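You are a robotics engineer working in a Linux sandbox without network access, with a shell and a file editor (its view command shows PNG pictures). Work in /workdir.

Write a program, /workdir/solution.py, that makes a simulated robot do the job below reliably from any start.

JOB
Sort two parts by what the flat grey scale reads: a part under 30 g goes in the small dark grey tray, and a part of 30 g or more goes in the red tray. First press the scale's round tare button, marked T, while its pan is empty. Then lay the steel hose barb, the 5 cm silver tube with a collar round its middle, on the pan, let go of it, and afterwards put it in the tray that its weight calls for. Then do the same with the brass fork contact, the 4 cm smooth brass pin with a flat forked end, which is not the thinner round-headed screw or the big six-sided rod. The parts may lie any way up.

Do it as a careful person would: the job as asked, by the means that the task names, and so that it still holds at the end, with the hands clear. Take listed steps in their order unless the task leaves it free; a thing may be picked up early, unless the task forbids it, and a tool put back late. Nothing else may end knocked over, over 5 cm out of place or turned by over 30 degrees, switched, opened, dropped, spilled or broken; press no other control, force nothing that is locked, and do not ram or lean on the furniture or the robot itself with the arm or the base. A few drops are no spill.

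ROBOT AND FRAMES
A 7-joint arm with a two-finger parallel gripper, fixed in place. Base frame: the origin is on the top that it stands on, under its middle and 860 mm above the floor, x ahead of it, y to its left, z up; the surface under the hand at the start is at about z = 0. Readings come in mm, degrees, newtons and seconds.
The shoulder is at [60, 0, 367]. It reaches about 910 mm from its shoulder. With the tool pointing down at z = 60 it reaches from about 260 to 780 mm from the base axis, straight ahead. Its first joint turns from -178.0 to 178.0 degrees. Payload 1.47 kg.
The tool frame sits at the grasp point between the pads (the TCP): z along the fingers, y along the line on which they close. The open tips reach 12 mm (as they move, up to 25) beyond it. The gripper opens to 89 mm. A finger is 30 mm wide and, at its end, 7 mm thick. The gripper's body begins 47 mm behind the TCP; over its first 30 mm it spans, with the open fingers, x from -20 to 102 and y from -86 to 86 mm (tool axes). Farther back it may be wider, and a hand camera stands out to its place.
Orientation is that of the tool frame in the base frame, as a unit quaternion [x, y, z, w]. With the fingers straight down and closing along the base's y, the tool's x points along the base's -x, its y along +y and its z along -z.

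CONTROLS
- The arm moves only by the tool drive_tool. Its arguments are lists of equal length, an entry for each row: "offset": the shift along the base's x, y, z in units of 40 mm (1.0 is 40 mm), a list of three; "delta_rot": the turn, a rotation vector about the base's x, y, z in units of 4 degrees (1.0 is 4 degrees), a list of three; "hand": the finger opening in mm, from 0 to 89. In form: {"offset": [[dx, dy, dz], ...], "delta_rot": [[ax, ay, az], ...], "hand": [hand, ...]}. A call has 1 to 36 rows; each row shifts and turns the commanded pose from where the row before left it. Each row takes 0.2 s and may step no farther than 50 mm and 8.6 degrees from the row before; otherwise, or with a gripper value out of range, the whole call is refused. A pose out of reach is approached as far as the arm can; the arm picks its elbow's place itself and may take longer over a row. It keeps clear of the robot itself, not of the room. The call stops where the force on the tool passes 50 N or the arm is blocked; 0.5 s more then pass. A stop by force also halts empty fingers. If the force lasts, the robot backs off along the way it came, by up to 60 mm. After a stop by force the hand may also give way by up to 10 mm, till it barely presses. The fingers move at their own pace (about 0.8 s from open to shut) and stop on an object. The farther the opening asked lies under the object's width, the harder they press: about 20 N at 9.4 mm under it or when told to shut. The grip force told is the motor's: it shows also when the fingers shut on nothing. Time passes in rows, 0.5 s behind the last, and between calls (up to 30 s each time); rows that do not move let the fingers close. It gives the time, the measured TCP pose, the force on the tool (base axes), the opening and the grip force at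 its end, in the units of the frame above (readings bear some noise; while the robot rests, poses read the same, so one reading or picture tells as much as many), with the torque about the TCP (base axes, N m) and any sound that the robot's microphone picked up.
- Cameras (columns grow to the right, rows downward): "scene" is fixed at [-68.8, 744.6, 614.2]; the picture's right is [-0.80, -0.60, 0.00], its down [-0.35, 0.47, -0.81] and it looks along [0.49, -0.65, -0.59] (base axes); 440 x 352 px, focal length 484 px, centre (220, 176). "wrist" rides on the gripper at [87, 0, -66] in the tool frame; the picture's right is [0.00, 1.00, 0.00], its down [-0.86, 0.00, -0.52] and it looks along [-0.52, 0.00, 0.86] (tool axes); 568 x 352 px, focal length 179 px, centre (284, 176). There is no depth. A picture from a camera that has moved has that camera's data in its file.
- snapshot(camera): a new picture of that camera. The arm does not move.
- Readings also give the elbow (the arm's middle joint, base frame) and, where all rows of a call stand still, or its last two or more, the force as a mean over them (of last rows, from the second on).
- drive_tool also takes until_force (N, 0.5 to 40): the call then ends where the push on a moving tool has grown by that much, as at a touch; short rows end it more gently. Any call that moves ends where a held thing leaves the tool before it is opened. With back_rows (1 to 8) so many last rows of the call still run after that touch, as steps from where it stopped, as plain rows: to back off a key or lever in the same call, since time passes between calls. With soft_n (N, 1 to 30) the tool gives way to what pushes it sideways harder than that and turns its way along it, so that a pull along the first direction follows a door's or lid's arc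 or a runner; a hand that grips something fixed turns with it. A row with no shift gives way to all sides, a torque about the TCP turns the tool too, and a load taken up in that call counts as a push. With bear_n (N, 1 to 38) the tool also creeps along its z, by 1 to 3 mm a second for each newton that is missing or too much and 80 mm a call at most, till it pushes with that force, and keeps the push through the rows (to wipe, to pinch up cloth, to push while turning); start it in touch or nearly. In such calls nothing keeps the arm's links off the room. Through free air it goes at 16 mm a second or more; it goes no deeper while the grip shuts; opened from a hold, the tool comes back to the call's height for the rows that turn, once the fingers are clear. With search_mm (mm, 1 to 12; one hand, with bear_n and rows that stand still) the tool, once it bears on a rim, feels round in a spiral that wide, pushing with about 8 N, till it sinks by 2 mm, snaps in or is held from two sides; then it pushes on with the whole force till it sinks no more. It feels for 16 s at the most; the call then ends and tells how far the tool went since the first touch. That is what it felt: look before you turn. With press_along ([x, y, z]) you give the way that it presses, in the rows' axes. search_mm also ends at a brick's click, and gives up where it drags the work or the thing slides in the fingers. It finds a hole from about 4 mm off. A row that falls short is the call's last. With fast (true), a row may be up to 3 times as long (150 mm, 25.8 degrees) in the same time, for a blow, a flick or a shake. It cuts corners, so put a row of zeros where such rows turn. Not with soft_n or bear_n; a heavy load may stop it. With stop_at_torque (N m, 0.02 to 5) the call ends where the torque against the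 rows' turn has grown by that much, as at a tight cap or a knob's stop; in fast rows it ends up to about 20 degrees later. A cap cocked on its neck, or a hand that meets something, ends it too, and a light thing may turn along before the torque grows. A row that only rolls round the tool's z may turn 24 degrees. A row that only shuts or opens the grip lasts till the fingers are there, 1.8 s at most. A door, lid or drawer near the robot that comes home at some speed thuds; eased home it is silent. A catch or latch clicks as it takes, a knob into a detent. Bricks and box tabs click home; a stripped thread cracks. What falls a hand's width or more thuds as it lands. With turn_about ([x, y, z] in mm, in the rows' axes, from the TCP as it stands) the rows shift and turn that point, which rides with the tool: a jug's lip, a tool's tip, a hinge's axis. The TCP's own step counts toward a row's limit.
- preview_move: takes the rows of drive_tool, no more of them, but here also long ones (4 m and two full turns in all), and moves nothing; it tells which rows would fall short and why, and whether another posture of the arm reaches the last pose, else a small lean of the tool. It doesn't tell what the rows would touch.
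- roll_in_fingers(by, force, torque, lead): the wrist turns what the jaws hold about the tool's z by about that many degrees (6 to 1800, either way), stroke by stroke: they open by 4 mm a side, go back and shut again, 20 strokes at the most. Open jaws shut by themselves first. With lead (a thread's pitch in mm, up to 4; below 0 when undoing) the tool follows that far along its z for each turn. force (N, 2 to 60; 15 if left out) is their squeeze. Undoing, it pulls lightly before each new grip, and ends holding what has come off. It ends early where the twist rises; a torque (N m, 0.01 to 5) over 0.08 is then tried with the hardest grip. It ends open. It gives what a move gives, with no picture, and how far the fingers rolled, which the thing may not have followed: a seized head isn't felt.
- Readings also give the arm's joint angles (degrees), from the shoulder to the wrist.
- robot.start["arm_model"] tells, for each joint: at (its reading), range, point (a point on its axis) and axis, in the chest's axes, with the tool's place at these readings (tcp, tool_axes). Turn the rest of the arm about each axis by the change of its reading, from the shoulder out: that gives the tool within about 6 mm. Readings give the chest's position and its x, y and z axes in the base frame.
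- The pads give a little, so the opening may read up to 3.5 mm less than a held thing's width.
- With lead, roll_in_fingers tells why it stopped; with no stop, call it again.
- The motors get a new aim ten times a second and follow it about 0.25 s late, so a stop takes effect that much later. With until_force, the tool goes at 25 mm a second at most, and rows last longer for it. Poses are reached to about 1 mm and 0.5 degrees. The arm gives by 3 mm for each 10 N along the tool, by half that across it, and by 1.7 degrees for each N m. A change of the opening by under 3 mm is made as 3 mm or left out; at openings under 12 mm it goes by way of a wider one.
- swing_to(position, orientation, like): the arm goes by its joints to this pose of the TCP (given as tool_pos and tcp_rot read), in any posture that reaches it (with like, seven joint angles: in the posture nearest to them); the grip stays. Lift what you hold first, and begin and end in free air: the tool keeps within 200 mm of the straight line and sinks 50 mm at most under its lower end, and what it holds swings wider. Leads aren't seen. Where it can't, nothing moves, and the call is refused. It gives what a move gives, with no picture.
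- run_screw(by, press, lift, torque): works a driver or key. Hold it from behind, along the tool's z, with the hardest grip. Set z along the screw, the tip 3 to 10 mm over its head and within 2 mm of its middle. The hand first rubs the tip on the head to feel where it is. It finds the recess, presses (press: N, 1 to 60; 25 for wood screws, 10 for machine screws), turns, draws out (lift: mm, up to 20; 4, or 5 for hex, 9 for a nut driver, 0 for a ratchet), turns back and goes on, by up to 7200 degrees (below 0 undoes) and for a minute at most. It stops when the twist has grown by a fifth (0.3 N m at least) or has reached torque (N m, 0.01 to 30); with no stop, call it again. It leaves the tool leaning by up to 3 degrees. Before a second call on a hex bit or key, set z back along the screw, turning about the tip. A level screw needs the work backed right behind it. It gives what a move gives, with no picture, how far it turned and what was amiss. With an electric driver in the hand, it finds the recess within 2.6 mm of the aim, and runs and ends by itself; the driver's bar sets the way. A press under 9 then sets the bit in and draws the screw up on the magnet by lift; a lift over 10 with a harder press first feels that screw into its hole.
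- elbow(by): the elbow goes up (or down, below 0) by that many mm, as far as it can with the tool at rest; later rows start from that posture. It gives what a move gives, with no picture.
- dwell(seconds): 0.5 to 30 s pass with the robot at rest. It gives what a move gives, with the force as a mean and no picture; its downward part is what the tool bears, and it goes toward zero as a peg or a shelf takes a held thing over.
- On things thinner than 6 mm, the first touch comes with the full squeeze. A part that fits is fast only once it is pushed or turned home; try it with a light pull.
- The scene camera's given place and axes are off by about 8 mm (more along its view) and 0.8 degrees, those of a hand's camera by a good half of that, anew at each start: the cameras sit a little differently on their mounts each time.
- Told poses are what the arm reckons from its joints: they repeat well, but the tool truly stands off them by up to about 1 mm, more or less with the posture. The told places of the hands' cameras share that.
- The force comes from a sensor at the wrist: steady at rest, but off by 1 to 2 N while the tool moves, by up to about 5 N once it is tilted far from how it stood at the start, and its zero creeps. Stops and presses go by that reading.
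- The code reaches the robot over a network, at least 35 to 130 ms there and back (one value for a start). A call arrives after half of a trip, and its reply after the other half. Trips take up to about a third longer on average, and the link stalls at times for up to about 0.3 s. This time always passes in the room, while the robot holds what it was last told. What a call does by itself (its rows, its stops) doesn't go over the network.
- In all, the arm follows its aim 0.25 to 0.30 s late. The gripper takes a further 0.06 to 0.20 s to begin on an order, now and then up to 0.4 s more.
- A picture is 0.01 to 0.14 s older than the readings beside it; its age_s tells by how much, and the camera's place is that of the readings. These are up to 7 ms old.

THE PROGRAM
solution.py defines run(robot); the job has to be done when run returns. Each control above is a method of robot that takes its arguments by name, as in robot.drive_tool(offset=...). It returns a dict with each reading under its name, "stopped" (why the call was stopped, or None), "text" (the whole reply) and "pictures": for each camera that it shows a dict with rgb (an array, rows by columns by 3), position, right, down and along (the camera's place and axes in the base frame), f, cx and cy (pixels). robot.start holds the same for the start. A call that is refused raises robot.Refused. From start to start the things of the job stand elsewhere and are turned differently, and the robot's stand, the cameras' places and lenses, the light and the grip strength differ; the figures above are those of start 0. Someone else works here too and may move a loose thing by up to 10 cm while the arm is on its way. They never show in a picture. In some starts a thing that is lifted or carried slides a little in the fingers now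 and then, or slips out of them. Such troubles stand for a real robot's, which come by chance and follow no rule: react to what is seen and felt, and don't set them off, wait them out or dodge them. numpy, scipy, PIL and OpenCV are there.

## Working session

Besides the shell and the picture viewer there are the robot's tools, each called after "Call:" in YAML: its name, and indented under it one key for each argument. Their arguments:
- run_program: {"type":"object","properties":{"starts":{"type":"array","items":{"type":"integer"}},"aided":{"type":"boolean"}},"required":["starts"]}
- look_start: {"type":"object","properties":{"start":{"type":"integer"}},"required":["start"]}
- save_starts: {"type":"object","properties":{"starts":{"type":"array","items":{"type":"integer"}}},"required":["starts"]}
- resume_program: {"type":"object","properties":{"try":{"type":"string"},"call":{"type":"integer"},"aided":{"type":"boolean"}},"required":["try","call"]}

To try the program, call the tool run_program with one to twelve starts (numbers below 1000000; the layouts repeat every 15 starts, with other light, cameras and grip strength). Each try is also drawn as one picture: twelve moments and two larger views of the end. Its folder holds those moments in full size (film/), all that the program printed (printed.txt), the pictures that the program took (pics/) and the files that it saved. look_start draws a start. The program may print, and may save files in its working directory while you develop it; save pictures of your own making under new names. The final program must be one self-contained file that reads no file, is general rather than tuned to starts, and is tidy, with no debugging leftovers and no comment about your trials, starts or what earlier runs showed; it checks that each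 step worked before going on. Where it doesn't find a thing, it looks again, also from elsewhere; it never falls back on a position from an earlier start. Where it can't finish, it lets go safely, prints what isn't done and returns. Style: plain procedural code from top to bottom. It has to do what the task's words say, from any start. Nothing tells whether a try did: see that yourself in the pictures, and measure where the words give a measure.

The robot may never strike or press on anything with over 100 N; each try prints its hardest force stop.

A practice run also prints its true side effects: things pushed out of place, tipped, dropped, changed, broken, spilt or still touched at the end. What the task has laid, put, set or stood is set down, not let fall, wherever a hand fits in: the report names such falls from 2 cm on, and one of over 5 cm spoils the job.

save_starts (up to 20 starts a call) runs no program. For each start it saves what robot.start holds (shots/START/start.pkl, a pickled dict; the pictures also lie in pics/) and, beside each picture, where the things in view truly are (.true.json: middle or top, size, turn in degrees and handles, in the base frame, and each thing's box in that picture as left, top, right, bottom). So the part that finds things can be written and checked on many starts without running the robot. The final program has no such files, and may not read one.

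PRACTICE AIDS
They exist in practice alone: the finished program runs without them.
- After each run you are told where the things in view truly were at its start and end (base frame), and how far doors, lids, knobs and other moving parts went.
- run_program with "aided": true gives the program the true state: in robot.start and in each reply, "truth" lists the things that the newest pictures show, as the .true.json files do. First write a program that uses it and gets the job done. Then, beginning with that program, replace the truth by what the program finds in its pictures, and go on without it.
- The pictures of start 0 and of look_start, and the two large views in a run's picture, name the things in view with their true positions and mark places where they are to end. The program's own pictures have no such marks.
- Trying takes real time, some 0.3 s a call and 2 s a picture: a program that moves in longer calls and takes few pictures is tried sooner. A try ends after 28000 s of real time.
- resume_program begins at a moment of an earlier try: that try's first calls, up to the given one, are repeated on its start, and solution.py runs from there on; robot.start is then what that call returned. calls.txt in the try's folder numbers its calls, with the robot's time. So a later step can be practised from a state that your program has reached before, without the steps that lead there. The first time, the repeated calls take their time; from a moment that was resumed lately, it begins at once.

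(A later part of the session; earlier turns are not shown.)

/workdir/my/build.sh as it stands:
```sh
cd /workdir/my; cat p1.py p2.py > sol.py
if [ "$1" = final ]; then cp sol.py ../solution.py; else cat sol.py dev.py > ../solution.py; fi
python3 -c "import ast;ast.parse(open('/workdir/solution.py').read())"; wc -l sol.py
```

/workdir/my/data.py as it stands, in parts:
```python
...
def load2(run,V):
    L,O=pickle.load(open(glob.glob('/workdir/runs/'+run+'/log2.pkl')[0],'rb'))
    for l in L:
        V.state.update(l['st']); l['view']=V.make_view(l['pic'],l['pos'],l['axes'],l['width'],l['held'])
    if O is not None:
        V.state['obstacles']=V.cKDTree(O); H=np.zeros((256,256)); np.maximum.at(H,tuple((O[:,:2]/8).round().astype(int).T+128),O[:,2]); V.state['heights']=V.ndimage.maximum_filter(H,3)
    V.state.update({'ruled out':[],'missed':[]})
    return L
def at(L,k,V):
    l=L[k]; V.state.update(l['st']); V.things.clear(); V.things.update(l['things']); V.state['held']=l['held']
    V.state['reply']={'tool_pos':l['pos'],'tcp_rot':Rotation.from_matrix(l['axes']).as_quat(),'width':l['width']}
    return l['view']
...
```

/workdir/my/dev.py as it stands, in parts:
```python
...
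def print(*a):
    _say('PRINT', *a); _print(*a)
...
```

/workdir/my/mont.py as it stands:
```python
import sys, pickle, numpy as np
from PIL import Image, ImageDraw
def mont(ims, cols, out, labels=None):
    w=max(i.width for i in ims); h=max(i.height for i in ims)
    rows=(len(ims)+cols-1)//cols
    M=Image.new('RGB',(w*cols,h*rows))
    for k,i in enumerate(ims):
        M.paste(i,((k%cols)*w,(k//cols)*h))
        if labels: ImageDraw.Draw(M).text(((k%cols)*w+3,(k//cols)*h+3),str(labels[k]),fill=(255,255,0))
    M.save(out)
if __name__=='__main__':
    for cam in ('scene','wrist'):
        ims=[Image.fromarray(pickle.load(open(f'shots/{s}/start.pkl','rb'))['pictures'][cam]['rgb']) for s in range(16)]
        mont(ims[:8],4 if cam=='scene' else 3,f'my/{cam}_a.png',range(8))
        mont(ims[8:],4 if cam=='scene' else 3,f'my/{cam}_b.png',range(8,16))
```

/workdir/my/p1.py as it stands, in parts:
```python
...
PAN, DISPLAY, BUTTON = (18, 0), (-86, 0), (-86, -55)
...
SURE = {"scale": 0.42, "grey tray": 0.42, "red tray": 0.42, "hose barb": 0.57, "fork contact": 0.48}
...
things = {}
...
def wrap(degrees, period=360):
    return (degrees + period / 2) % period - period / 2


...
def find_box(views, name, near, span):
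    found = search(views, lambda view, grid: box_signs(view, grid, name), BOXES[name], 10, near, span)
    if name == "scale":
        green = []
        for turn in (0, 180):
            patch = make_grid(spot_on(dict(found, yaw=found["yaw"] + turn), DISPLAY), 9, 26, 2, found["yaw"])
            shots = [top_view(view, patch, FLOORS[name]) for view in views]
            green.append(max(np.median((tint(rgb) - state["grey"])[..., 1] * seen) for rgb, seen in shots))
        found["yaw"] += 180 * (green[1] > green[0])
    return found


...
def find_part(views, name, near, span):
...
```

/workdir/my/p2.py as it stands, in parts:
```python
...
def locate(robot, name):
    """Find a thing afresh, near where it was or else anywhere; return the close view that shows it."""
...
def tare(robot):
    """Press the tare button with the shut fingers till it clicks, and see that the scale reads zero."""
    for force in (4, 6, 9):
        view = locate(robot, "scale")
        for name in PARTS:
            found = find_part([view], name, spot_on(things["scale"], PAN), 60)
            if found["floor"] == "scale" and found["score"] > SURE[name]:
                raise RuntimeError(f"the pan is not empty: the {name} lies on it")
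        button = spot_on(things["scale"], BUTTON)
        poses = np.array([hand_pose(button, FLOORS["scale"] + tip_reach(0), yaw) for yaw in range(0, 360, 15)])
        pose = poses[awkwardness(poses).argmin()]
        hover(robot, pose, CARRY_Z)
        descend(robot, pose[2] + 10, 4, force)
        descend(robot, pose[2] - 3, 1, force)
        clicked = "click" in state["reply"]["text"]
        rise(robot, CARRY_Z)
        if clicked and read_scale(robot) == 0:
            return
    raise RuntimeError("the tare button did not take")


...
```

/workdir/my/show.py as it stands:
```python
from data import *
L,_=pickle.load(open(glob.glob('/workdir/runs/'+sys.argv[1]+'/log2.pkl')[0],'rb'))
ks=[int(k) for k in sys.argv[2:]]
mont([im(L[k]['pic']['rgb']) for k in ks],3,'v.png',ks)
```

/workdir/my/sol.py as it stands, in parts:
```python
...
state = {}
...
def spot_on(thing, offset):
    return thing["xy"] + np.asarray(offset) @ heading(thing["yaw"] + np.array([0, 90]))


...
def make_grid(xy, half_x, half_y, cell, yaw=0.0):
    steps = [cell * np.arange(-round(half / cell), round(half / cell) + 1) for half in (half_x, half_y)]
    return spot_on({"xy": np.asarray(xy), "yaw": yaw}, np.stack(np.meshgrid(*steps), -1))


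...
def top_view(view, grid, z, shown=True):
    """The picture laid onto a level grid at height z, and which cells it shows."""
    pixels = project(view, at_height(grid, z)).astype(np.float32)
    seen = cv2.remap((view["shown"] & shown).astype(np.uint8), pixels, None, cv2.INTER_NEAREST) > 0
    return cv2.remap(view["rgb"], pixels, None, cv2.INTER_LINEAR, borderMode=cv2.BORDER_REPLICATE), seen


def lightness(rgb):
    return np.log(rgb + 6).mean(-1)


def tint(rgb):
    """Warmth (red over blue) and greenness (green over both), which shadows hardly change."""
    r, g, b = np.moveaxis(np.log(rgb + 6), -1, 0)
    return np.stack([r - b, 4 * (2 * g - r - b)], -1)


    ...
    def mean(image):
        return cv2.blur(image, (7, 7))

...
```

```bash
cd /workdir/my; python3 show.py 012_start5 12 13 14 37 38 39; python3 tr.py 012_start5 | head -30
```

```text
#0 FIND_BOX scale 0.69 409.6 427.3 314 
 FIND_BOX red tray 0.86 597.9 204. 76 
 #1 #2 #3 #4 #5 #6 #7 #8 #9 #10 #11 #12 FIND_BOX scale 0.77 410.6 424.2 315 
 FIND_BOX grey tray 0.67 438.9 127.6 21 
 FIND_BOX red tray 0.84 600.6 202.6 77 
 FIND_PART hose barb 0.69 324.6 251.2 43 bench 
 FIND_PART fork contact 0.63 589.6 361.2 46 bench 
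 >385,399,304,45; >385,399,190,45; #13 FIND_BOX scale 0.76 410.6 425.9 135 
 FIND_PART hose barb 0.47 343.8 487.6 53 scale 
 FIND_PART fork contact 0.04 346.8 465.6 37 scale 
 >510,404,190,45; >510,404,68,45; >510,404,52,45 g4; >510,404,39,45 g4 =z42.3 F0.6 STOP; >511,403,190,45; >385,401,190,45; #14 FIND_BOX scale 0.76 410.6 425.9 315 
 FIND_PART hose barb 0.05 471.3 364.2 45 scale 
 FIND_PART fork contact -0.02 466.3 366.2 168 scale 
 >311,448,190,45; >311,448,68,45; >311,448,52,45 g6; >311,448,39,45 g6 =z43.3 F2.2 STOP 'heard: click'; >310,447,110,45; >399,438,110,135; #15 READ_DISPLAY 0 
 >355,481,110,135; #16 READ_DISPLAY 0 
 >355,482,130,135; >358,217,130,135; #17 FIND_PART hose barb 0.79 323.6 251.2 45 bench 
 PLAN_GRIP hose barb ((323.5, 251.2, 26.6 , 45. ), 40, 18) 
 >324,251,129,45; >324,251,77,45; #18 FIND_PART hose barb 0.71 321.6 250.2 45 bench 
 >324,251,27,45 c19 g4 =z27.3 F0.3; (z27.4 w17.9 F0.5) >324,251,68,45 c19; >423,413,68,45; #19 FIND_BOX scale 0.71 413.9 425.9 314 
 >423,413,53,45 g4; >423,413,41,45 g2 =z45.7 F0.7 STOP; (z45.6 w30.1 F0.2) >423,413,88,45; >423,414,130,45; >390,379,130,45; #20 FIND_PART hose barb 0.77 423.6 412.9 45 scale 
 >399,438,130,135 J3=36; >399,438,110,135; #21 READ_DISPLAY 25 
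 >355,481,110,135; #22 READ_DISPLAY 25 
 PRINT The hose barb weighs 25 g.
 PLAN_GRIP hose barb ((423.5, 412.9, 44.6 , 45. ), 40, 18) 
 >424,413,111,45; >424,413,95,45; #23 FIND_PART hose barb 0.74 424.6 413.9 45 scale 
 >424,413,45,45 g4 =z43.5 F0.4; (z43.5 w17.9 F0.5) >424,413,68,45; >381,112,68,15 STOP; PRINT Trying again: the hose barb slipped out of the fingers.
 >407,294,130,33; >365,270,130,30; #24 FIND_PART hose barb 0.71 382.8 186.9 84 bench 
 >410,160,130,135; #25 FIND_PART hose barb 0.80 383.8 190.9 90 bench 
 PLAN_GRIP hose barb ((383.8 , 190.9 , 26.6, 90. ), 40, 18) 
 >384,191,130,90; >384,191,77,90; #26 FIND_PART hose barb 0.74 383.8 194.9 87 bench 
```

View /workdir/my/v.png

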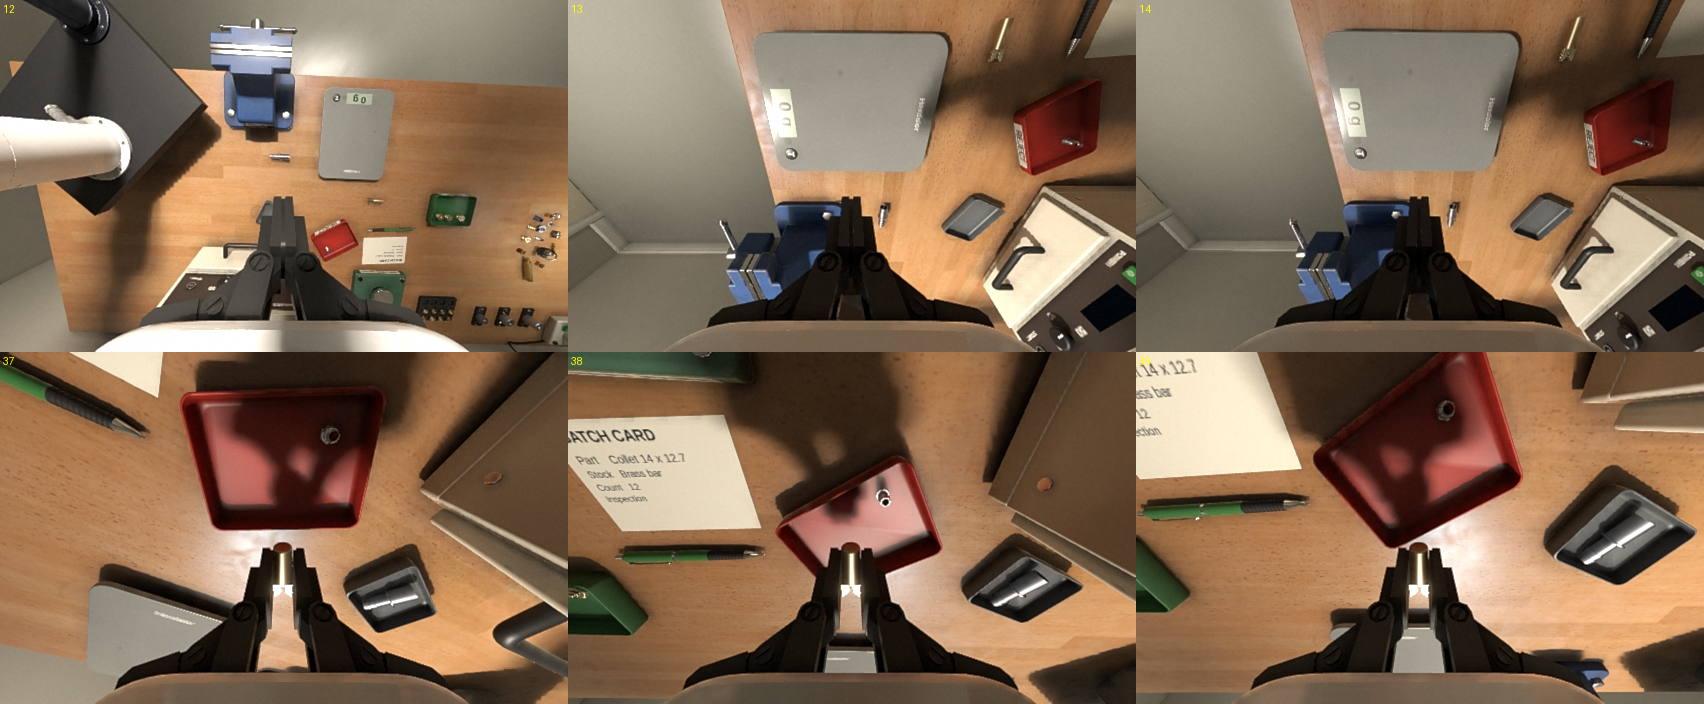

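```bash
cd /workdir/my; cat > t18.py <<'E'
from data import *
import sol as V
for run in sys.argv[1:]:
    L=load2(run,V)
    sc=L[-1]['things']['scale']
    out=[]
    for k,l in enumerate(L):
        v=at(L,k,V); V.state.update(L[-1]['st'])
        if k==0 : continue
        r=[]
        for turn in (0,180):
            t=dict(sc,yaw=sc['yaw']+turn)
            rgb,seen=V.top_view(v,V.make_grid(V.spot_on(t,V.DISPLAY),9,26,2,sc['yaw']),18)
            rgb2,seen2=V.top_view(v,V.make_grid(V.spot_on(t,(-60,0)),6,26,2,sc['yaw']),18)
            if seen.mean()>0.7 and seen2.mean()>0.7:
                r.append((np.median((V.tint(rgb)-V.state['grey'])[...,1]),np.median(V.lightness(rgb))-np.median(V.lightness(rgb2))))
            else: r.append((np.nan,np.nan))
        if not np.isnan(r).any() and (k>12 or k%3==1): out.append('%d:g%.2f/%.2f l%.2f/%.2f'%(k,r[0][0],r[1][0],r[0][1],r[1][1]))
    print(run,' | '.join(out))
E
python3 t18.py 011_start0 012_start1 012_start2 012_start3 012_start5
```

```text
011_start0 1:g0.59/0.01 l0.17/-0.17 | 4:g0.45/-0.00 l0.21/0.02 | 7:g0.50/0.00 l0.19/0.03 | 10:g0.58/0.00 l0.18/0.03 | 13:g0.29/0.01 l0.36/0.01 | 18:g0.43/0.03 l0.22/0.62 | 19:g-0.13/0.02 l0.27/-0.25 | 20:g0.60/0.02 l0.19/0.21 | 21:g0.61/-0.00 l0.13/0.22 | 22:g0.25/0.04 l0.30/-0.39 | 31:g0.59/0.01 l0.17/-0.14 | 32:g0.58/-0.00 l0.18/-0.00 | 33:g0.59/0.06 l0.17/-0.08 | 34:g0.45/-0.00 l0.22/0.03 | 35:g0.09/0.00 l0.26/0.03 | 36:g0.49/0.00 l0.21/0.03 | 37:g0.50/0.00 l0.20/0.03 | 38:g0.45/0.01 l0.23/0.03 | 39:g0.54/0.01 l0.20/0.03 | 40:g0.59/-0.00 l0.19/0.03 | 41:g0.58/0.00 l0.18/0.02 | 42:g0.58/-0.00 l0.18/0.03 | 44:g0.59/-0.00 l0.17/0.02 | 53:g0.44/0.02 l0.22/0.56 | 54:g-0.13/0.01 l0.31/-0.19 | 56:g0.61/0.01 l0.14/0.26 | 57:g0.34/0.04 l0.24/-0.09 | 60:g0.58/-0.02 l0.17/0.09
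012_start1 1:g0.57/-0.00 l0.18/0.03 | 4:g0.41/-0.01 l0.23/0.03 | 7:g0.44/-0.00 l0.20/0.03 | 10:g0.57/-0.01 l0.18/0.03 | 13:g0.10/0.01 l0.47/-0.06 | 21:g0.46/0.03 l0.23/0.67 | 22:g-0.23/0.06 l0.15/-0.56 | 23:g0.59/0.04 l0.19/0.11 | 24:g0.59/-0.00 l0.16/0.26 | 25:g0.34/0.04 l0.24/-0.47 | 31:g0.46/0.03 l0.23/0.61 | 32:g-0.23/0.08 l0.14/-0.58 | 34:g0.61/0.00 l0.11/0.22 | 35:g0.35/0.03 l0.24/-0.07
012_start2 1:g0.57/0.01 l0.18/-0.23 | 4:g0.43/-0.02 l0.23/0.02 | 7:g0.48/-0.01 l0.21/0.02 | 10:g0.56/-0.01 l0.18/0.02 | 13:g0.12/-0.01 l0.47/-0.01 | 18:g0.47/0.02 l0.24/0.71 | 19:g-0.05/0.05 l0.29/-0.45 | 20:g0.59/0.02 l0.18/0.09 | 21:g0.60/-0.01 l0.15/0.26 | 22:g0.37/0.03 l0.26/-0.08 | 28:g0.53/-0.01 l0.22/-0.00 | 31:g0.46/0.02 l0.24/0.64 | 32:g-0.12/0.07 l0.28/-0.54 | 34:g0.60/-0.02 l0.15/0.22
012_start3 1:g0.55/-0.03 l0.17/-0.03 | 4:g0.50/-0.05 l0.19/0.03 | 7:g0.52/-0.04 l0.18/0.03 | 10:g0.55/-0.05 l0.17/0.03 | 13:g0.02/-0.03 l0.48/-0.03 | 18:g0.42/-0.00 l0.22/0.86 | 19:g-0.14/0.03 l0.06/-0.56 | 20:g0.56/0.03 l0.17/0.17 | 21:g0.58/-0.03 l0.12/0.25 | 22:g0.30/-0.01 l0.27/-0.12 | 28:g0.37/-0.04 l0.19/0.02 | 31:g0.43/-0.00 l0.22/0.81 | 32:g-0.12/0.04 l0.01/-0.62 | 34:g0.58/-0.03 l0.11/0.22 | 35:g0.31/-0.01 l0.24/-0.22
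012_start5 1:g0.55/-0.02 l0.18/-0.05 | 4:g0.39/-0.02 l0.23/0.02 | 7:g0.43/-0.01 l0.20/0.02 | 10:g0.56/-0.03 l0.18/0.02 | 13:g-0.04/-0.01 l0.43/-0.01 | 14:g0.09/-0.01 l0.45/-0.03 | 19:g0.42/0.02 l0.24/0.64 | 20:g-0.20/0.05 l0.14/-0.45 | 21:g0.56/0.05 l0.18/0.12 | 22:g0.58/-0.02 l0.16/0.24 | 23:g0.31/0.01 l0.26/-0.05 | 30:g0.50/-0.03 l0.20/-0.00 | 32:g0.44/0.02 l0.23/0.62 | 33:g-0.20/0.05 l0.16/-0.48 | 35:g0.57/-0.01 l0.15/0.25 | 36:g0.33/0.00 l0.25/0.07
```

```bash
cd /workdir/my; python3 - <<'E'
s=open('p1.py').read()
s=s.replace('''    if name == "scale":
        green = []
''','''    if name == "scale":
        # Glare can bleach the green display, so the known direction stands unless the other end is clearly greener.
        known, green = things.get(name, found)["yaw"], []
        found["yaw"] = known + wrap(found["yaw"] - known, 180)
''').replace('''180 * (green[1] > green[0])''','''180 * (green[1] > green[0] + 0.25)''')
open('p1.py','w').write(s)
s=open('p2.py').read()
s=s.replace('''            found = find_part([view], name, spot_on(things["scale"], PAN), 60)
            if found["floor"] == "scale" and found["score"] > SURE[name]:
                raise RuntimeError(f"the pan is not empty: the {name} lies on it")
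''','''            found = find_part([view], name, spot_on(things["scale"], PAN), 50)
            if found["floor"] == "scale" and found["score"] > SURE[name]:
                locate(robot, name)
                if things[name]["floor"] == "scale":
                    raise LookupError(f"the pan is not empty: the {name} lies on it")
''')
open('p2.py','w').write(s)
E
sh build.sh
```

```text
838 sol.py
```

Call:
run_program:
  starts: [49,51,52,53,54]

```text
start 49: the program ran to its end; ended at 221 s after 163 calls; force stops 0; side effects: none; picture: runs/013_start49/film.png
truly, at the start (base frame, mm): parts scale tare button middle [310.0, 446.0, 19.0], slid to -0.0 (shut 0.0, open 2.0); steel hose barb middle [322.0, 251.0, 9.0], turned -135.0 degrees; parts scale pan top [423.0, 412.0, 18.0], turned -135.0 degrees; count tray top [383.0, 84.0, 4.0], turned -172.0 degrees; brass fork contact middle [587.0, 361.0, 6.0], turned -135.0 degrees; reject tray top [622.0, 191.0, 4.0], turned -116.0 degrees; power switch of the dryer middle [532.0, 97.0, 150.0], turned to 9.0 degrees (shut 9.0, open -9.0); parts scale middle [410.0, 424.0, 9.0], turned -135.0 degrees; heat dial of the dryer middle [427.0, 1.0, 155.0], turned to -90.0 degrees (shut -90.0, open 90.0); zero key of the tester middle [770.0, 228.0, 217.0], slid to -0.0 (shut 0.0, open 2.0); red tray for rejects middle [622.0, 191.0, 11.0], turned -116.0 degrees; grey counting tray middle [383.0, 84.0, 9.0], turned -172.0 degrees; vice jaw middle [148.0, 347.0, 70.0], slid to 0.0 (shut 0.0, open 80.0); pen middle [684.0, 342.0, 5.0], turned -131.0 degrees; start key of the dryer middle [386.0, -54.0, 152.0], slid to -0.0 (shut 0.0, open 2.0); drawer of the parts dryer middle [479.0,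 -6.0, 59.0], slid to 0.0 (shut 0.0, open 160.0)
truly, at the end (base frame, mm): parts scale tare button middle [310.0, 446.0, 19.0], slid to -0.0 (shut 0.0, open 2.0); steel hose barb middle [378.0, 85.0, 13.0], turned -52.0 degrees; parts scale pan top [423.0, 412.0, 18.0], turned -135.0 degrees; count tray top [383.0, 84.0, 4.0], turned -172.0 degrees; brass fork contact middle [626.0, 197.0, 10.0], turned 122.0 degrees; reject tray top [622.0, 191.0, 4.0], turned -116.0 degrees; power switch of the dryer middle [532.0, 97.0, 150.0], turned to 9.0 degrees (shut 9.0, open -9.0); parts scale middle [410.0, 424.0, 9.0], turned -135.0 degrees; heat dial of the dryer middle [427.0, 1.0, 155.0], turned to -90.0 degrees (shut -90.0, open 90.0); grey counting tray middle [383.0, 84.0, 9.0], turned -172.0 degrees; vice jaw middle [148.0, 347.0, 70.0], slid to 0.0 (shut 0.0, open 80.0); red tray for rejects middle [622.0, 191.0, 11.0], turned -116.0 degrees; threaded nickel sleeve middle [627.0, 155.0, 12.0], turned -96.0 degrees; start key of the dryer middle [386.0, -54.0, 152.0], slid to -0.0 (shut 0.0, open 2.0); drawer of the parts dryer middle [479.0, -6.0, 59.0], slid to 0.0 (shut 0.0, open 160.0); zero key of the tester middle [770.0, 228.0, 217.0], slid to -0.0 (shut 0.0, open 2.0)
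truly, parts that move: parts scale tare button slides from 0 (shut) to 2 (open) mm: -0 at the start, -0 to 1.4 on the way, -0 at the end; power switch of the dryer turns from 9 (shut) to -9 (open) degrees: 9 at the start, 9 to 9 on the way, 9 at the end; heat dial of the dryer turns from -90 (shut) to 90 (open) degrees: -90 at the start, -90 to -90 on the way, -90 at the end; zero key of the tester slides from 0 (shut) to 2 (open) mm: -0 at the start, -0 to -0 on the way, -0 at the end; vice jaw slides from 0 (shut) to 80 (open) mm: 0 at the start, 0 to 0 on the way, 0 at the end; start key of the dryer slides from 0 (shut) to 2 (open) mm: -0 at the start, -0 to -0 on the way, -0 at the end; drawer of the parts dryer slides from 0 (shut) to 160 (open) mm: 0 at the start, 0 to 0 on the way, 0 at the end; ram of the tester slides from 0 (shut) to 76 (open) mm: -0 at the start, -0 to -0 on the way, -0 at the end
The hose barb weighs 25 g.
The hose barb lies in the grey tray.
The fork contact weighs 36 g.
The fork contact lies in the red tray.
time 220.6 pictures 36

start 51: the program ran to its end; ended at 233 s after 166 calls; force stops 0; side effects: none; picture: runs/013_start51/film.png
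truly, at the start (base frame, mm): parts scale tare button middle [275.0, 411.0, 19.0], slid to -0.0 (shut 0.0, open 2.0); steel hose barb middle [286.0, 215.0, 9.0], turned -135.0 degrees; parts scale pan top [387.0, 376.0, 18.0], turned -135.0 degrees; count tray top [325.0, 105.0, 4.0], turned -22.0 degrees; brass fork contact middle [551.0, 325.0, 6.0], turned -135.0 degrees; reject tray top [673.0, 65.0, 4.0], turned -63.0 degrees; parts scale middle [375.0, 389.0, 9.0], turned -135.0 degrees; vice jaw middle [113.0, 311.0, 70.0], slid to 0.0 (shut 0.0, open 80.0); grey counting tray middle [325.0, 105.0, 9.0], turned -22.0 degrees; power switch of the dryer middle [497.0, 62.0, 150.0], turned to 9.0 degrees (shut 9.0, open -9.0); heat dial of the dryer middle [392.0, -34.0, 155.0], turned to -90.0 degrees (shut -90.0, open 90.0); vice screw bar middle [60.0, 364.0, 46.0], turned to 0.0 degrees (shut 0.0, open 200.0); drawer of the parts dryer middle [444.0, -41.0, 59.0], slid to 0.0 (shut 0.0, open 160.0); pen middle [648.0, 306.0, 5.0], turned -131.0 degrees; zero key of the tester middle [735.0, 193.0, 217.0], slid to -0.0 (shut 0.0, open 2.0); parts dryer middle [505.0, -102.0, 103.0], turned -135.0 degrees
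truly, at the end (base frame, mm): parts scale tare button middle [275.0, 411.0, 19.0], slid to -0.0 (shut 0.0, open 2.0); steel hose barb middle [324.0, 108.0, 13.0], turned -23.0 degrees; parts scale pan top [387.0, 376.0, 18.0], turned -135.0 degrees; count tray top [325.0, 105.0, 4.0], turned -22.0 degrees; brass fork contact middle [668.0, 71.0, 10.0], turned 43.0 degrees; reject tray top [674.0, 66.0, 4.0], turned -63.0 degrees; power switch of the dryer middle [497.0, 62.0, 150.0], turned to 9.0 degrees (shut 9.0, open -9.0); parts scale middle [375.0, 389.0, 9.0], turned -135.0 degrees; heat dial of the dryer middle [392.0, -34.0, 155.0], turned to -90.0 degrees (shut -90.0, open 90.0); zero key of the tester middle [735.0, 193.0, 217.0], slid to -0.0 (shut 0.0, open 2.0); grey counting tray middle [325.0, 105.0, 9.0], turned -22.0 degrees; pen middle [648.0, 306.0, 5.0], turned -131.0 degrees; ram of the tester middle [774.0, 159.0, 238.0], slid to -0.0 (shut 0.0, open 76.0); drawer of the parts dryer middle [444.0, -41.0, 59.0], slid to 0.0 (shut 0.0, open 160.0); start key of the dryer middle [351.0, -89.0, 152.0], slid to -0.0 (shut 0.0, open 2.0); batch card middle [694.0, 253.0, 0.0], turned -131.0 degrees
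truly, parts that move: parts scale tare button slides from 0 (shut) to 2 (open) mm: -0 at the start, -0 to 1.4 on the way, -0 at the end; vice jaw slides from 0 (shut) to 80 (open) mm: 0 at the start, 0 to 0 on the way, 0 at the end; power switch of the dryer turns from 9 (shut) to -9 (open) degrees: 9 at the start, 9 to 9 on the way, 9 at the end; heat dial of the dryer turns from -90 (shut) to 90 (open) degrees: -90 at the start, -90 to -90 on the way, -90 at the end; vice screw bar turns from 0 (shut) to 200 (open) degrees: 0 at the start, 0 to 0 on the way, 0 at the end; drawer of the parts dryer slides from 0 (shut) to 160 (open) mm: 0 at the start, 0 to 0 on the way, 0 at the end; zero key of the tester slides from 0 (shut) to 2 (open) mm: -0 at the start, -0 to -0 on the way, -0 at the end; lever of the compression tester turns from 0 (shut) to 110 (open) degrees: -0 at the start, -0 to -0 on the way, -0 at the end
The hose barb weighs 25 g.
The hose barb lies in the grey tray.
The fork contact weighs 36 g.
The fork contact lies in the red tray.
time 232.4 pictures 36

start 52: the program ran to its end; ended at 233 s after 179 calls; force stops 0; side effects: none; picture: runs/013_start52/film.png
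truly, at the start (base frame, mm): parts scale tare button middle [275.0, 411.0, 19.0], slid to -0.0 (shut 0.0, open 2.0); steel hose barb middle [286.0, 215.0, 9.0], turned -135.0 degrees; parts scale pan top [387.0, 376.0, 18.0], turned -135.0 degrees; count tray top [334.0, 138.0, 4.0], turned 92.0 degrees; brass fork contact middle [551.0, 325.0, 6.0], turned -135.0 degrees; reject tray top [495.0, 191.0, 4.0], turned -176.0 degrees; power switch of the dryer middle [497.0, 62.0, 150.0], turned to 9.0 degrees (shut 9.0, open -9.0); zero key of the tester middle [735.0, 193.0, 217.0], slid to -0.0 (shut 0.0, open 2.0); parts scale middle [375.0, 389.0, 9.0], turned -135.0 degrees; red tray for rejects middle [495.0, 191.0, 11.0], turned -176.0 degrees; grey counting tray middle [334.0, 138.0, 9.0], turned 92.0 degrees; ram of the tester middle [774.0, 159.0, 238.0], slid to -0.0 (shut 0.0, open 76.0); heat dial of the dryer middle [392.0, -34.0, 155.0], turned to -90.0 degrees (shut -90.0, open 90.0); pen middle [648.0, 306.0, 5.0], turned -131.0 degrees; batch card middle [694.0, 253.0, 0.0], turned -131.0 degrees; lever of the compression tester middle [784.0, 74.0, 335.0], turned to -0.0 degrees (shut 0.0, open 110.0)
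truly, at the end (base frame, mm): parts scale tare button middle [275.0, 411.0, 19.0], slid to -0.0 (shut 0.0, open 2.0); steel hose barb middle [336.0, 134.0, 13.0], turned -153.0 degrees; parts scale pan top [387.0, 376.0, 18.0], turned -135.0 degrees; count tray top [334.0, 138.0, 4.0], turned 92.0 degrees; brass fork contact middle [509.0, 193.0, 10.0], turned -80.0 degrees; reject tray top [495.0, 191.0, 4.0], turned -176.0 degrees; parts scale middle [375.0, 389.0, 9.0], turned -135.0 degrees; power switch of the dryer middle [497.0, 62.0, 150.0], turned to 9.0 degrees (shut 9.0, open -9.0); threaded nickel sleeve middle [467.0, 169.0, 12.0], turned -156.0 degrees; red tray for rejects middle [495.0, 191.0, 11.0], turned -176.0 degrees; grey counting tray middle [334.0, 138.0, 9.0], turned 92.0 degrees; vice jaw middle [113.0, 311.0, 70.0], slid to 0.0 (shut 0.0, open 80.0); heat dial of the dryer middle [392.0, -34.0, 155.0], turned to -90.0 degrees (shut -90.0, open 90.0); pen middle [648.0, 306.0, 5.0], turned -131.0 degrees; batch card middle [694.0, 253.0, 0.0], turned -131.0 degrees; drawer of the parts dryer middle [444.0, -41.0, 59.0], slid to 0.0 (shut 0.0, open 160.0)
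truly, parts that move: parts scale tare button slides from 0 (shut) to 2 (open) mm: -0 at the start, -0 to 1.4 on the way, -0 at the end; power switch of the dryer turns from 9 (shut) to -9 (open) degrees: 9 at the start, 9 to 9 on the way, 9 at the end; zero key of the tester slides from 0 (shut) to 2 (open) mm: -0 at the start, -0 to -0 on the way, -0 at the end; ram of the tester slides from 0 (shut) to 76 (open) mm: -0 at the start, -0 to -0 on the way, -0 at the end; heat dial of the dryer turns from -90 (shut) to 90 (open) degrees: -90 at the start, -90 to -90 on the way, -90 at the end; lever of the compression tester turns from 0 (shut) to 110 (open) degrees: -0 at the start, -0 to -0 on the way, -0 at the end; start key of the dryer slides from 0 (shut) to 2 (open) mm: -0 at the start, -0 to -0 on the way, -0 at the end; drawer of the parts dryer slides from 0 (shut) to 160 (open) mm: 0 at the start, 0 to 0 on the way, 0 at the end
Trying again: the hose barb slipped out of the fingers.
The hose barb weighs 25 g.
The hose barb lies in the grey tray.
The fork contact weighs 36 g.
The fork contact lies in the red tray.
time 233.2 pictures 39

start 53: the program ran to its end; ended at 249 s after 177 calls; force stops 0; side effects: none; picture: runs/013_start53/film.png
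truly, at the start (base frame, mm): parts scale tare button middle [346.0, 482.0, 19.0], slid to -0.0 (shut 0.0, open 2.0); steel hose barb middle [357.0, 286.0, 9.0], turned -135.0 degrees; parts scale pan top [458.0, 447.0, 18.0], turned -135.0 degrees; count tray top [454.0, 161.0, 4.0], turned 66.0 degrees; brass fork contact middle [622.0, 396.0, 6.0], turned -135.0 degrees; reject tray top [618.0, 229.0, 4.0], turned 148.0 degrees; vice jaw middle [183.0, 382.0, 70.0], slid to 0.0 (shut 0.0, open 80.0); vice screw bar middle [131.0, 435.0, 46.0], turned to 0.0 degrees (shut 0.0, open 200.0); parts scale middle [445.0, 460.0, 9.0], turned -135.0 degrees; power switch of the dryer middle [567.0, 133.0, 150.0], turned to 9.0 degrees (shut 9.0, open -9.0); heat dial of the dryer middle [462.0, 37.0, 155.0], turned to -90.0 degrees (shut -90.0, open 90.0); grey counting tray middle [454.0, 161.0, 9.0], turned 66.0 degrees; start key of the dryer middle [422.0, -19.0, 152.0], slid to -0.0 (shut 0.0, open 2.0)
truly, at the end (base frame, mm): parts scale tare button middle [346.0, 482.0, 19.0], slid to -0.0 (shut 0.0, open 2.0); steel hose barb middle [454.0, 162.0, 13.0], turned 37.0 degrees; parts scale pan top [458.0, 447.0, 18.0], turned -135.0 degrees; count tray top [454.0, 161.0, 4.0], turned 66.0 degrees; brass fork contact middle [629.0, 221.0, 10.0], turned -103.0 degrees; reject tray top [618.0, 229.0, 4.0], turned 148.0 degrees; power switch of the dryer middle [567.0, 133.0, 150.0], turned to 9.0 degrees (shut 9.0, open -9.0); heat dial of the dryer middle [462.0, 37.0, 155.0], turned to -90.0 degrees (shut -90.0, open 90.0); grey counting tray middle [454.0, 161.0, 9.0], turned 66.0 degrees; vice jaw middle [183.0, 382.0, 70.0], slid to 0.0 (shut 0.0, open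 80.0); parts scale middle [445.0, 460.0, 9.0], turned -135.0 degrees; threaded nickel sleeve middle [582.0, 228.0, 12.0], turned 168.0 degrees; start key of the dryer middle [422.0, -19.0, 152.0], slid to -0.0 (shut 0.0, open 2.0); red tray for rejects middle [618.0, 229.0, 11.0], turned 148.0 degrees; drawer of the parts dryer middle [515.0, 30.0, 59.0], slid to 0.0 (shut 0.0, open 160.0); vice screw bar middle [131.0, 435.0, 46.0], turned to 0.0 degrees (shut 0.0, open 200.0)
truly, parts that move: parts scale tare button slides from 0 (shut) to 2 (open) mm: -0 at the start, -0 to 1.3 on the way, -0 at the end; vice jaw slides from 0 (shut) to 80 (open) mm: 0 at the start, 0 to 0 on the way, 0 at the end; vice screw bar turns from 0 (shut) to 200 (open) degrees: 0 at the start, 0 to 0 on the way, 0 at the end; power switch of the dryer turns from 9 (shut) to -9 (open) degrees: 9 at the start, 9 to 9 on the way, 9 at the end; heat dial of the dryer turns from -90 (shut) to 90 (open) degrees: -90 at the start, -90 to -90 on the way, -90 at the end; start key of the dryer slides from 0 (shut) to 2 (open) mm: -0 at the start, -0 to -0 on the way, -0 at the end; drawer of the parts dryer slides from 0 (shut) to 160 (open) mm: 0 at the start, 0 to 0 on the way, 0 at the end; ram of the tester slides from 0 (shut) to 76 (open) mm: -0 at the start, -0 to -0 on the way, -0 at the end
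Trying again: the hose barb doesn't show where it was.
The hose barb weighs 25 g.
The hose barb lies in the grey tray.
The fork contact weighs 36 g.
The fork contact lies in the red tray.
time 249.1 pictures 39

start 54: the program ran to its end; ended at 236 s after 164 calls; force stops 0; side effects: none; picture: runs/013_start54/film.png
truly, at the start (base frame, mm): parts scale tare button middle [275.0, 411.0, 19.0], slid to -0.0 (shut 0.0, open 2.0); steel hose barb middle [286.0, 215.0, 9.0], turned -135.0 degrees; parts scale pan top [387.0, 376.0, 18.0], turned -135.0 degrees; count tray top [329.0, 40.0, 4.0], turned 42.0 degrees; brass fork contact middle [551.0, 325.0, 6.0], turned -135.0 degrees; reject tray top [523.0, 180.0, 4.0], turned 33.0 degrees; vice jaw middle [113.0, 311.0, 70.0], slid to 0.0 (shut 0.0, open 80.0); parts scale middle [375.0, 389.0, 9.0], turned -135.0 degrees; vice screw bar middle [60.0, 364.0, 46.0], turned to 0.0 degrees (shut 0.0, open 200.0); power switch of the dryer middle [497.0, 62.0, 150.0], turned to 9.0 degrees (shut 9.0, open -9.0); threaded nickel sleeve middle [538.0, 213.0, 12.0], turned 53.0 degrees; red tray for rejects middle [523.0, 180.0, 11.0], turned 33.0 degrees; heat dial of the dryer middle [392.0, -34.0, 155.0], turned to -90.0 degrees (shut -90.0, open 90.0); grey counting tray middle [329.0, 40.0, 9.0], turned 42.0 degrees
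truly, at the end (base frame, mm): parts scale tare button middle [275.0, 411.0, 19.0], slid to -0.0 (shut 0.0, open 2.0); steel hose barb middle [337.0, 45.0, 13.0], turned -47.0 degrees; parts scale pan top [387.0, 376.0, 18.0], turned -135.0 degrees; count tray top [329.0, 40.0, 4.0], turned 42.0 degrees; brass fork contact middle [517.0, 175.0, 10.0], turned -133.0 degrees; reject tray top [523.0, 180.0, 4.0], turned 33.0 degrees; parts scale middle [375.0, 389.0, 9.0], turned -135.0 degrees; power switch of the dryer middle [497.0, 62.0, 150.0], turned to 9.0 degrees (shut 9.0, open -9.0); threaded nickel sleeve middle [538.0, 213.0, 12.0], turned 53.0 degrees; red tray for rejects middle [523.0, 180.0, 11.0], turned 33.0 degrees; vice jaw middle [113.0, 311.0, 70.0], slid to 0.0 (shut 0.0, open 80.0); heat dial of the dryer middle [392.0, -34.0, 155.0], turned to -90.0 degrees (shut -90.0, open 90.0); pen middle [648.0, 306.0, 5.0], turned -131.0 degrees; grey counting tray middle [329.0, 40.0, 9.0], turned 42.0 degrees; batch card middle [694.0, 253.0, 0.0], turned -131.0 degrees; drawer of the parts dryer middle [444.0, -41.0, 59.0], slid to 0.0 (shut 0.0, open 160.0)
truly, parts that move: parts scale tare button slides from 0 (shut) to 2 (open) mm: -0 at the start, -0 to 1.4 on the way, -0 at the end; vice jaw slides from 0 (shut) to 80 (open) mm: 0 at the start, 0 to 0 on the way, 0 at the end; vice screw bar turns from 0 (shut) to 200 (open) degrees: 0 at the start, 0 to 0 on the way, 0 at the end; power switch of the dryer turns from 9 (shut) to -9 (open) degrees: 9 at the start, 9 to 9 on the way, 9 at the end; heat dial of the dryer turns from -90 (shut) to 90 (open) degrees: -90 at the start, -90 to -90 on the way, -90 at the end; zero key of the tester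 slides from 0 (shut) to 2 (open) mm: -0 at the start, -0 to -0 on the way, -0 at the end; start key of the dryer slides from 0 (shut) to 2 (open) mm: -0 at the start, -0 to -0 on the way, -0 at the end; drawer of the parts dryer slides from 0 (shut) to 160 (open) mm: 0 at the start, 0 to 0 on the way, 0 at the end
The hose barb weighs 25 g.
The hose barb lies in the grey tray.
The fork contact weighs 36 g.
The fork contact lies in the red tray.
time 236.4 pictures 36
```

```bash
cd /workdir/my; python3 tr.py 013_start52 | sed -n '11,24p'; echo; python3 tr.py 013_start53 | grep -n -B4 -A4 "Trying"; for r in 49 51 52 53 54; do echo $r; grep -o "clear -\?[0-9]*" ../runs/013_start$r/trace.txt | sort -k2 -n | head -4 | tr '\n' ' '; grep FIND_ ../runs/013_start$r/trace.txt | awk '{for(i=1;i<=NF;i++) if($i ~ /^-?0\.[0-9][0-9]$/){printf "%s ",$i; break}}'; echo; done
```

```text
 >276,412,190,60; >276,412,68,60; >276,412,52,60 g4; >276,412,39,60 g4 =z43.3 F2.0 STOP 'heard: click'; >276,411,110,60; >364,402,110,135; #14 READ_DISPLAY 0 
 >321,445,111,135; #15 READ_DISPLAY 0 
 >321,445,130,135; >323,181,130,135; #16 FIND_PART hose barb 0.78 288.6 214.2 43 bench 
 PLAN_GRIP hose barb ((288.6, 214.1, 26.6 , 43. ), 40, 18) 
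 >289,214,130,43; >289,214,77,43; #17 FIND_PART hose barb 0.70 286.6 214.2 45 bench 
 >289,214,27,43 c18 g4 =z27.5 F0.1; (z27.5 w18.0 F0.5) >289,214,68,43 c18; >389,377,68,45 STOP; PRINT Trying again: the hose barb slipped out of the fingers.
 >356,324,130,45; >323,290,130,45; #18 FIND_PART hose barb 0.76 329.4 275.2 52 bench 
 >362,256,130,150 J3=39; #19 FIND_PART hose barb 0.78 328.4 274.2 48 bench 
 PLAN_GRIP hose barb ((328.4 , 274.2 , 26.6, 48. ), 40, 18) 
 >328,274,131,48; >328,274,77,48; #20 FIND_PART hose barb 0.72 328.4 276.2 52 bench 
 >328,274,27,48 g4 =z26.0 F0.0; (z25.9 w18.0 F0.2) >328,274,68,48; >389,377,68,45; #21 FIND_BOX scale 0.75 379.3 389.8 314 
 >389,377,52,45 g4; >389,377,40,45 g2 =z43.9 F0.4 STOP; (z43.8 w29.5 F0.1) >389,377,88,45; >389,377,130,45; >355,343,130,45; #22 FIND_PART hose barb 0.70 388.9 377.8 48 scale 
 >364,402,130,135 J3=38; >364,402,110,135 J3=36; #23 READ_DISPLAY 25 
 >321,445,110,135 J3=36; #24 READ_DISPLAY 25 

12- >391,516,110,135; #15 READ_DISPLAY 0 
13- >390,516,130,135; >392,254,130,135; #16 FIND_PART hose barb 0.78 358.3 286.9 45 bench 
14- PLAN_GRIP hose barb ((358.3, 286.9, 26.6 , 45. ), 40, 18) 
15- >358,287,130,45; >358,287,77,45; #17 FIND_PART hose barb 0.33 293.3 233.9 18 bench 
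16: PRINT Trying again: the hose barb doesnt show where it was.
17- >358,287,130,45; >324,253,130,45; #18 FIND_PART hose barb 0.74 279.3 230.9 13 bench 
18- >312,212,130,150; #19 FIND_PART hose barb 0.78 283.3 231.9 13 bench 
19- PLAN_GRIP hose barb ((290.1, 233.4, 26.6 , 13. ), 40, 18) 
20- >290,234,130,13; >290,234,77,13 c27; #20 FIND_PART hose barb 0.59 277.3 231.9 13 bench 
49
clear 17 clear 17 clear 20 clear 21 0.69 0.84 0.78 0.70 0.83 0.67 0.62 0.78 0.03 -0.02 0.80 0.73 0.73 0.71 0.60 0.74 0.63 0.73 0.76 0.75 0.77 0.67 0.65 0.80 0.42 0.66 
51
clear 15 clear 15 clear 17 clear 18 0.64 0.85 0.71 0.62 0.85 0.67 0.68 0.78 0.01 -0.02 0.78 0.71 0.75 0.69 0.71 0.69 0.54 0.48 0.74 0.70 0.79 0.71 0.68 0.84 0.38 0.68 
52
clear 18 clear 18 clear 34 clear 37 0.69 0.84 0.78 0.68 0.85 0.67 0.63 0.80 0.07 -0.02 0.78 0.70 0.76 0.78 0.72 0.75 0.70 0.73 0.84 0.58 0.55 0.70 0.77 0.76 0.68 0.72 0.84 0.70 0.71 
53
clear 8 clear 9 clear 23 clear 27 0.76 0.86 0.80 0.82 0.86 0.67 0.70 0.74 0.02 -0.02 0.78 0.33 0.74 0.78 0.59 0.73 0.79 0.75 0.84 0.70 0.76 0.66 0.65 0.73 0.62 0.59 0.84 0.73 0.65 
54
clear 21 clear 22 clear 28 clear 28 0.72 0.84 0.72 0.55 0.86 0.68 0.61 0.75 -0.00 -0.02 0.78 0.75 0.73 0.74 0.77 0.58 0.62 0.72 0.69 0.66 0.76 0.61 0.65 0.90 0.81 0.73 
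```

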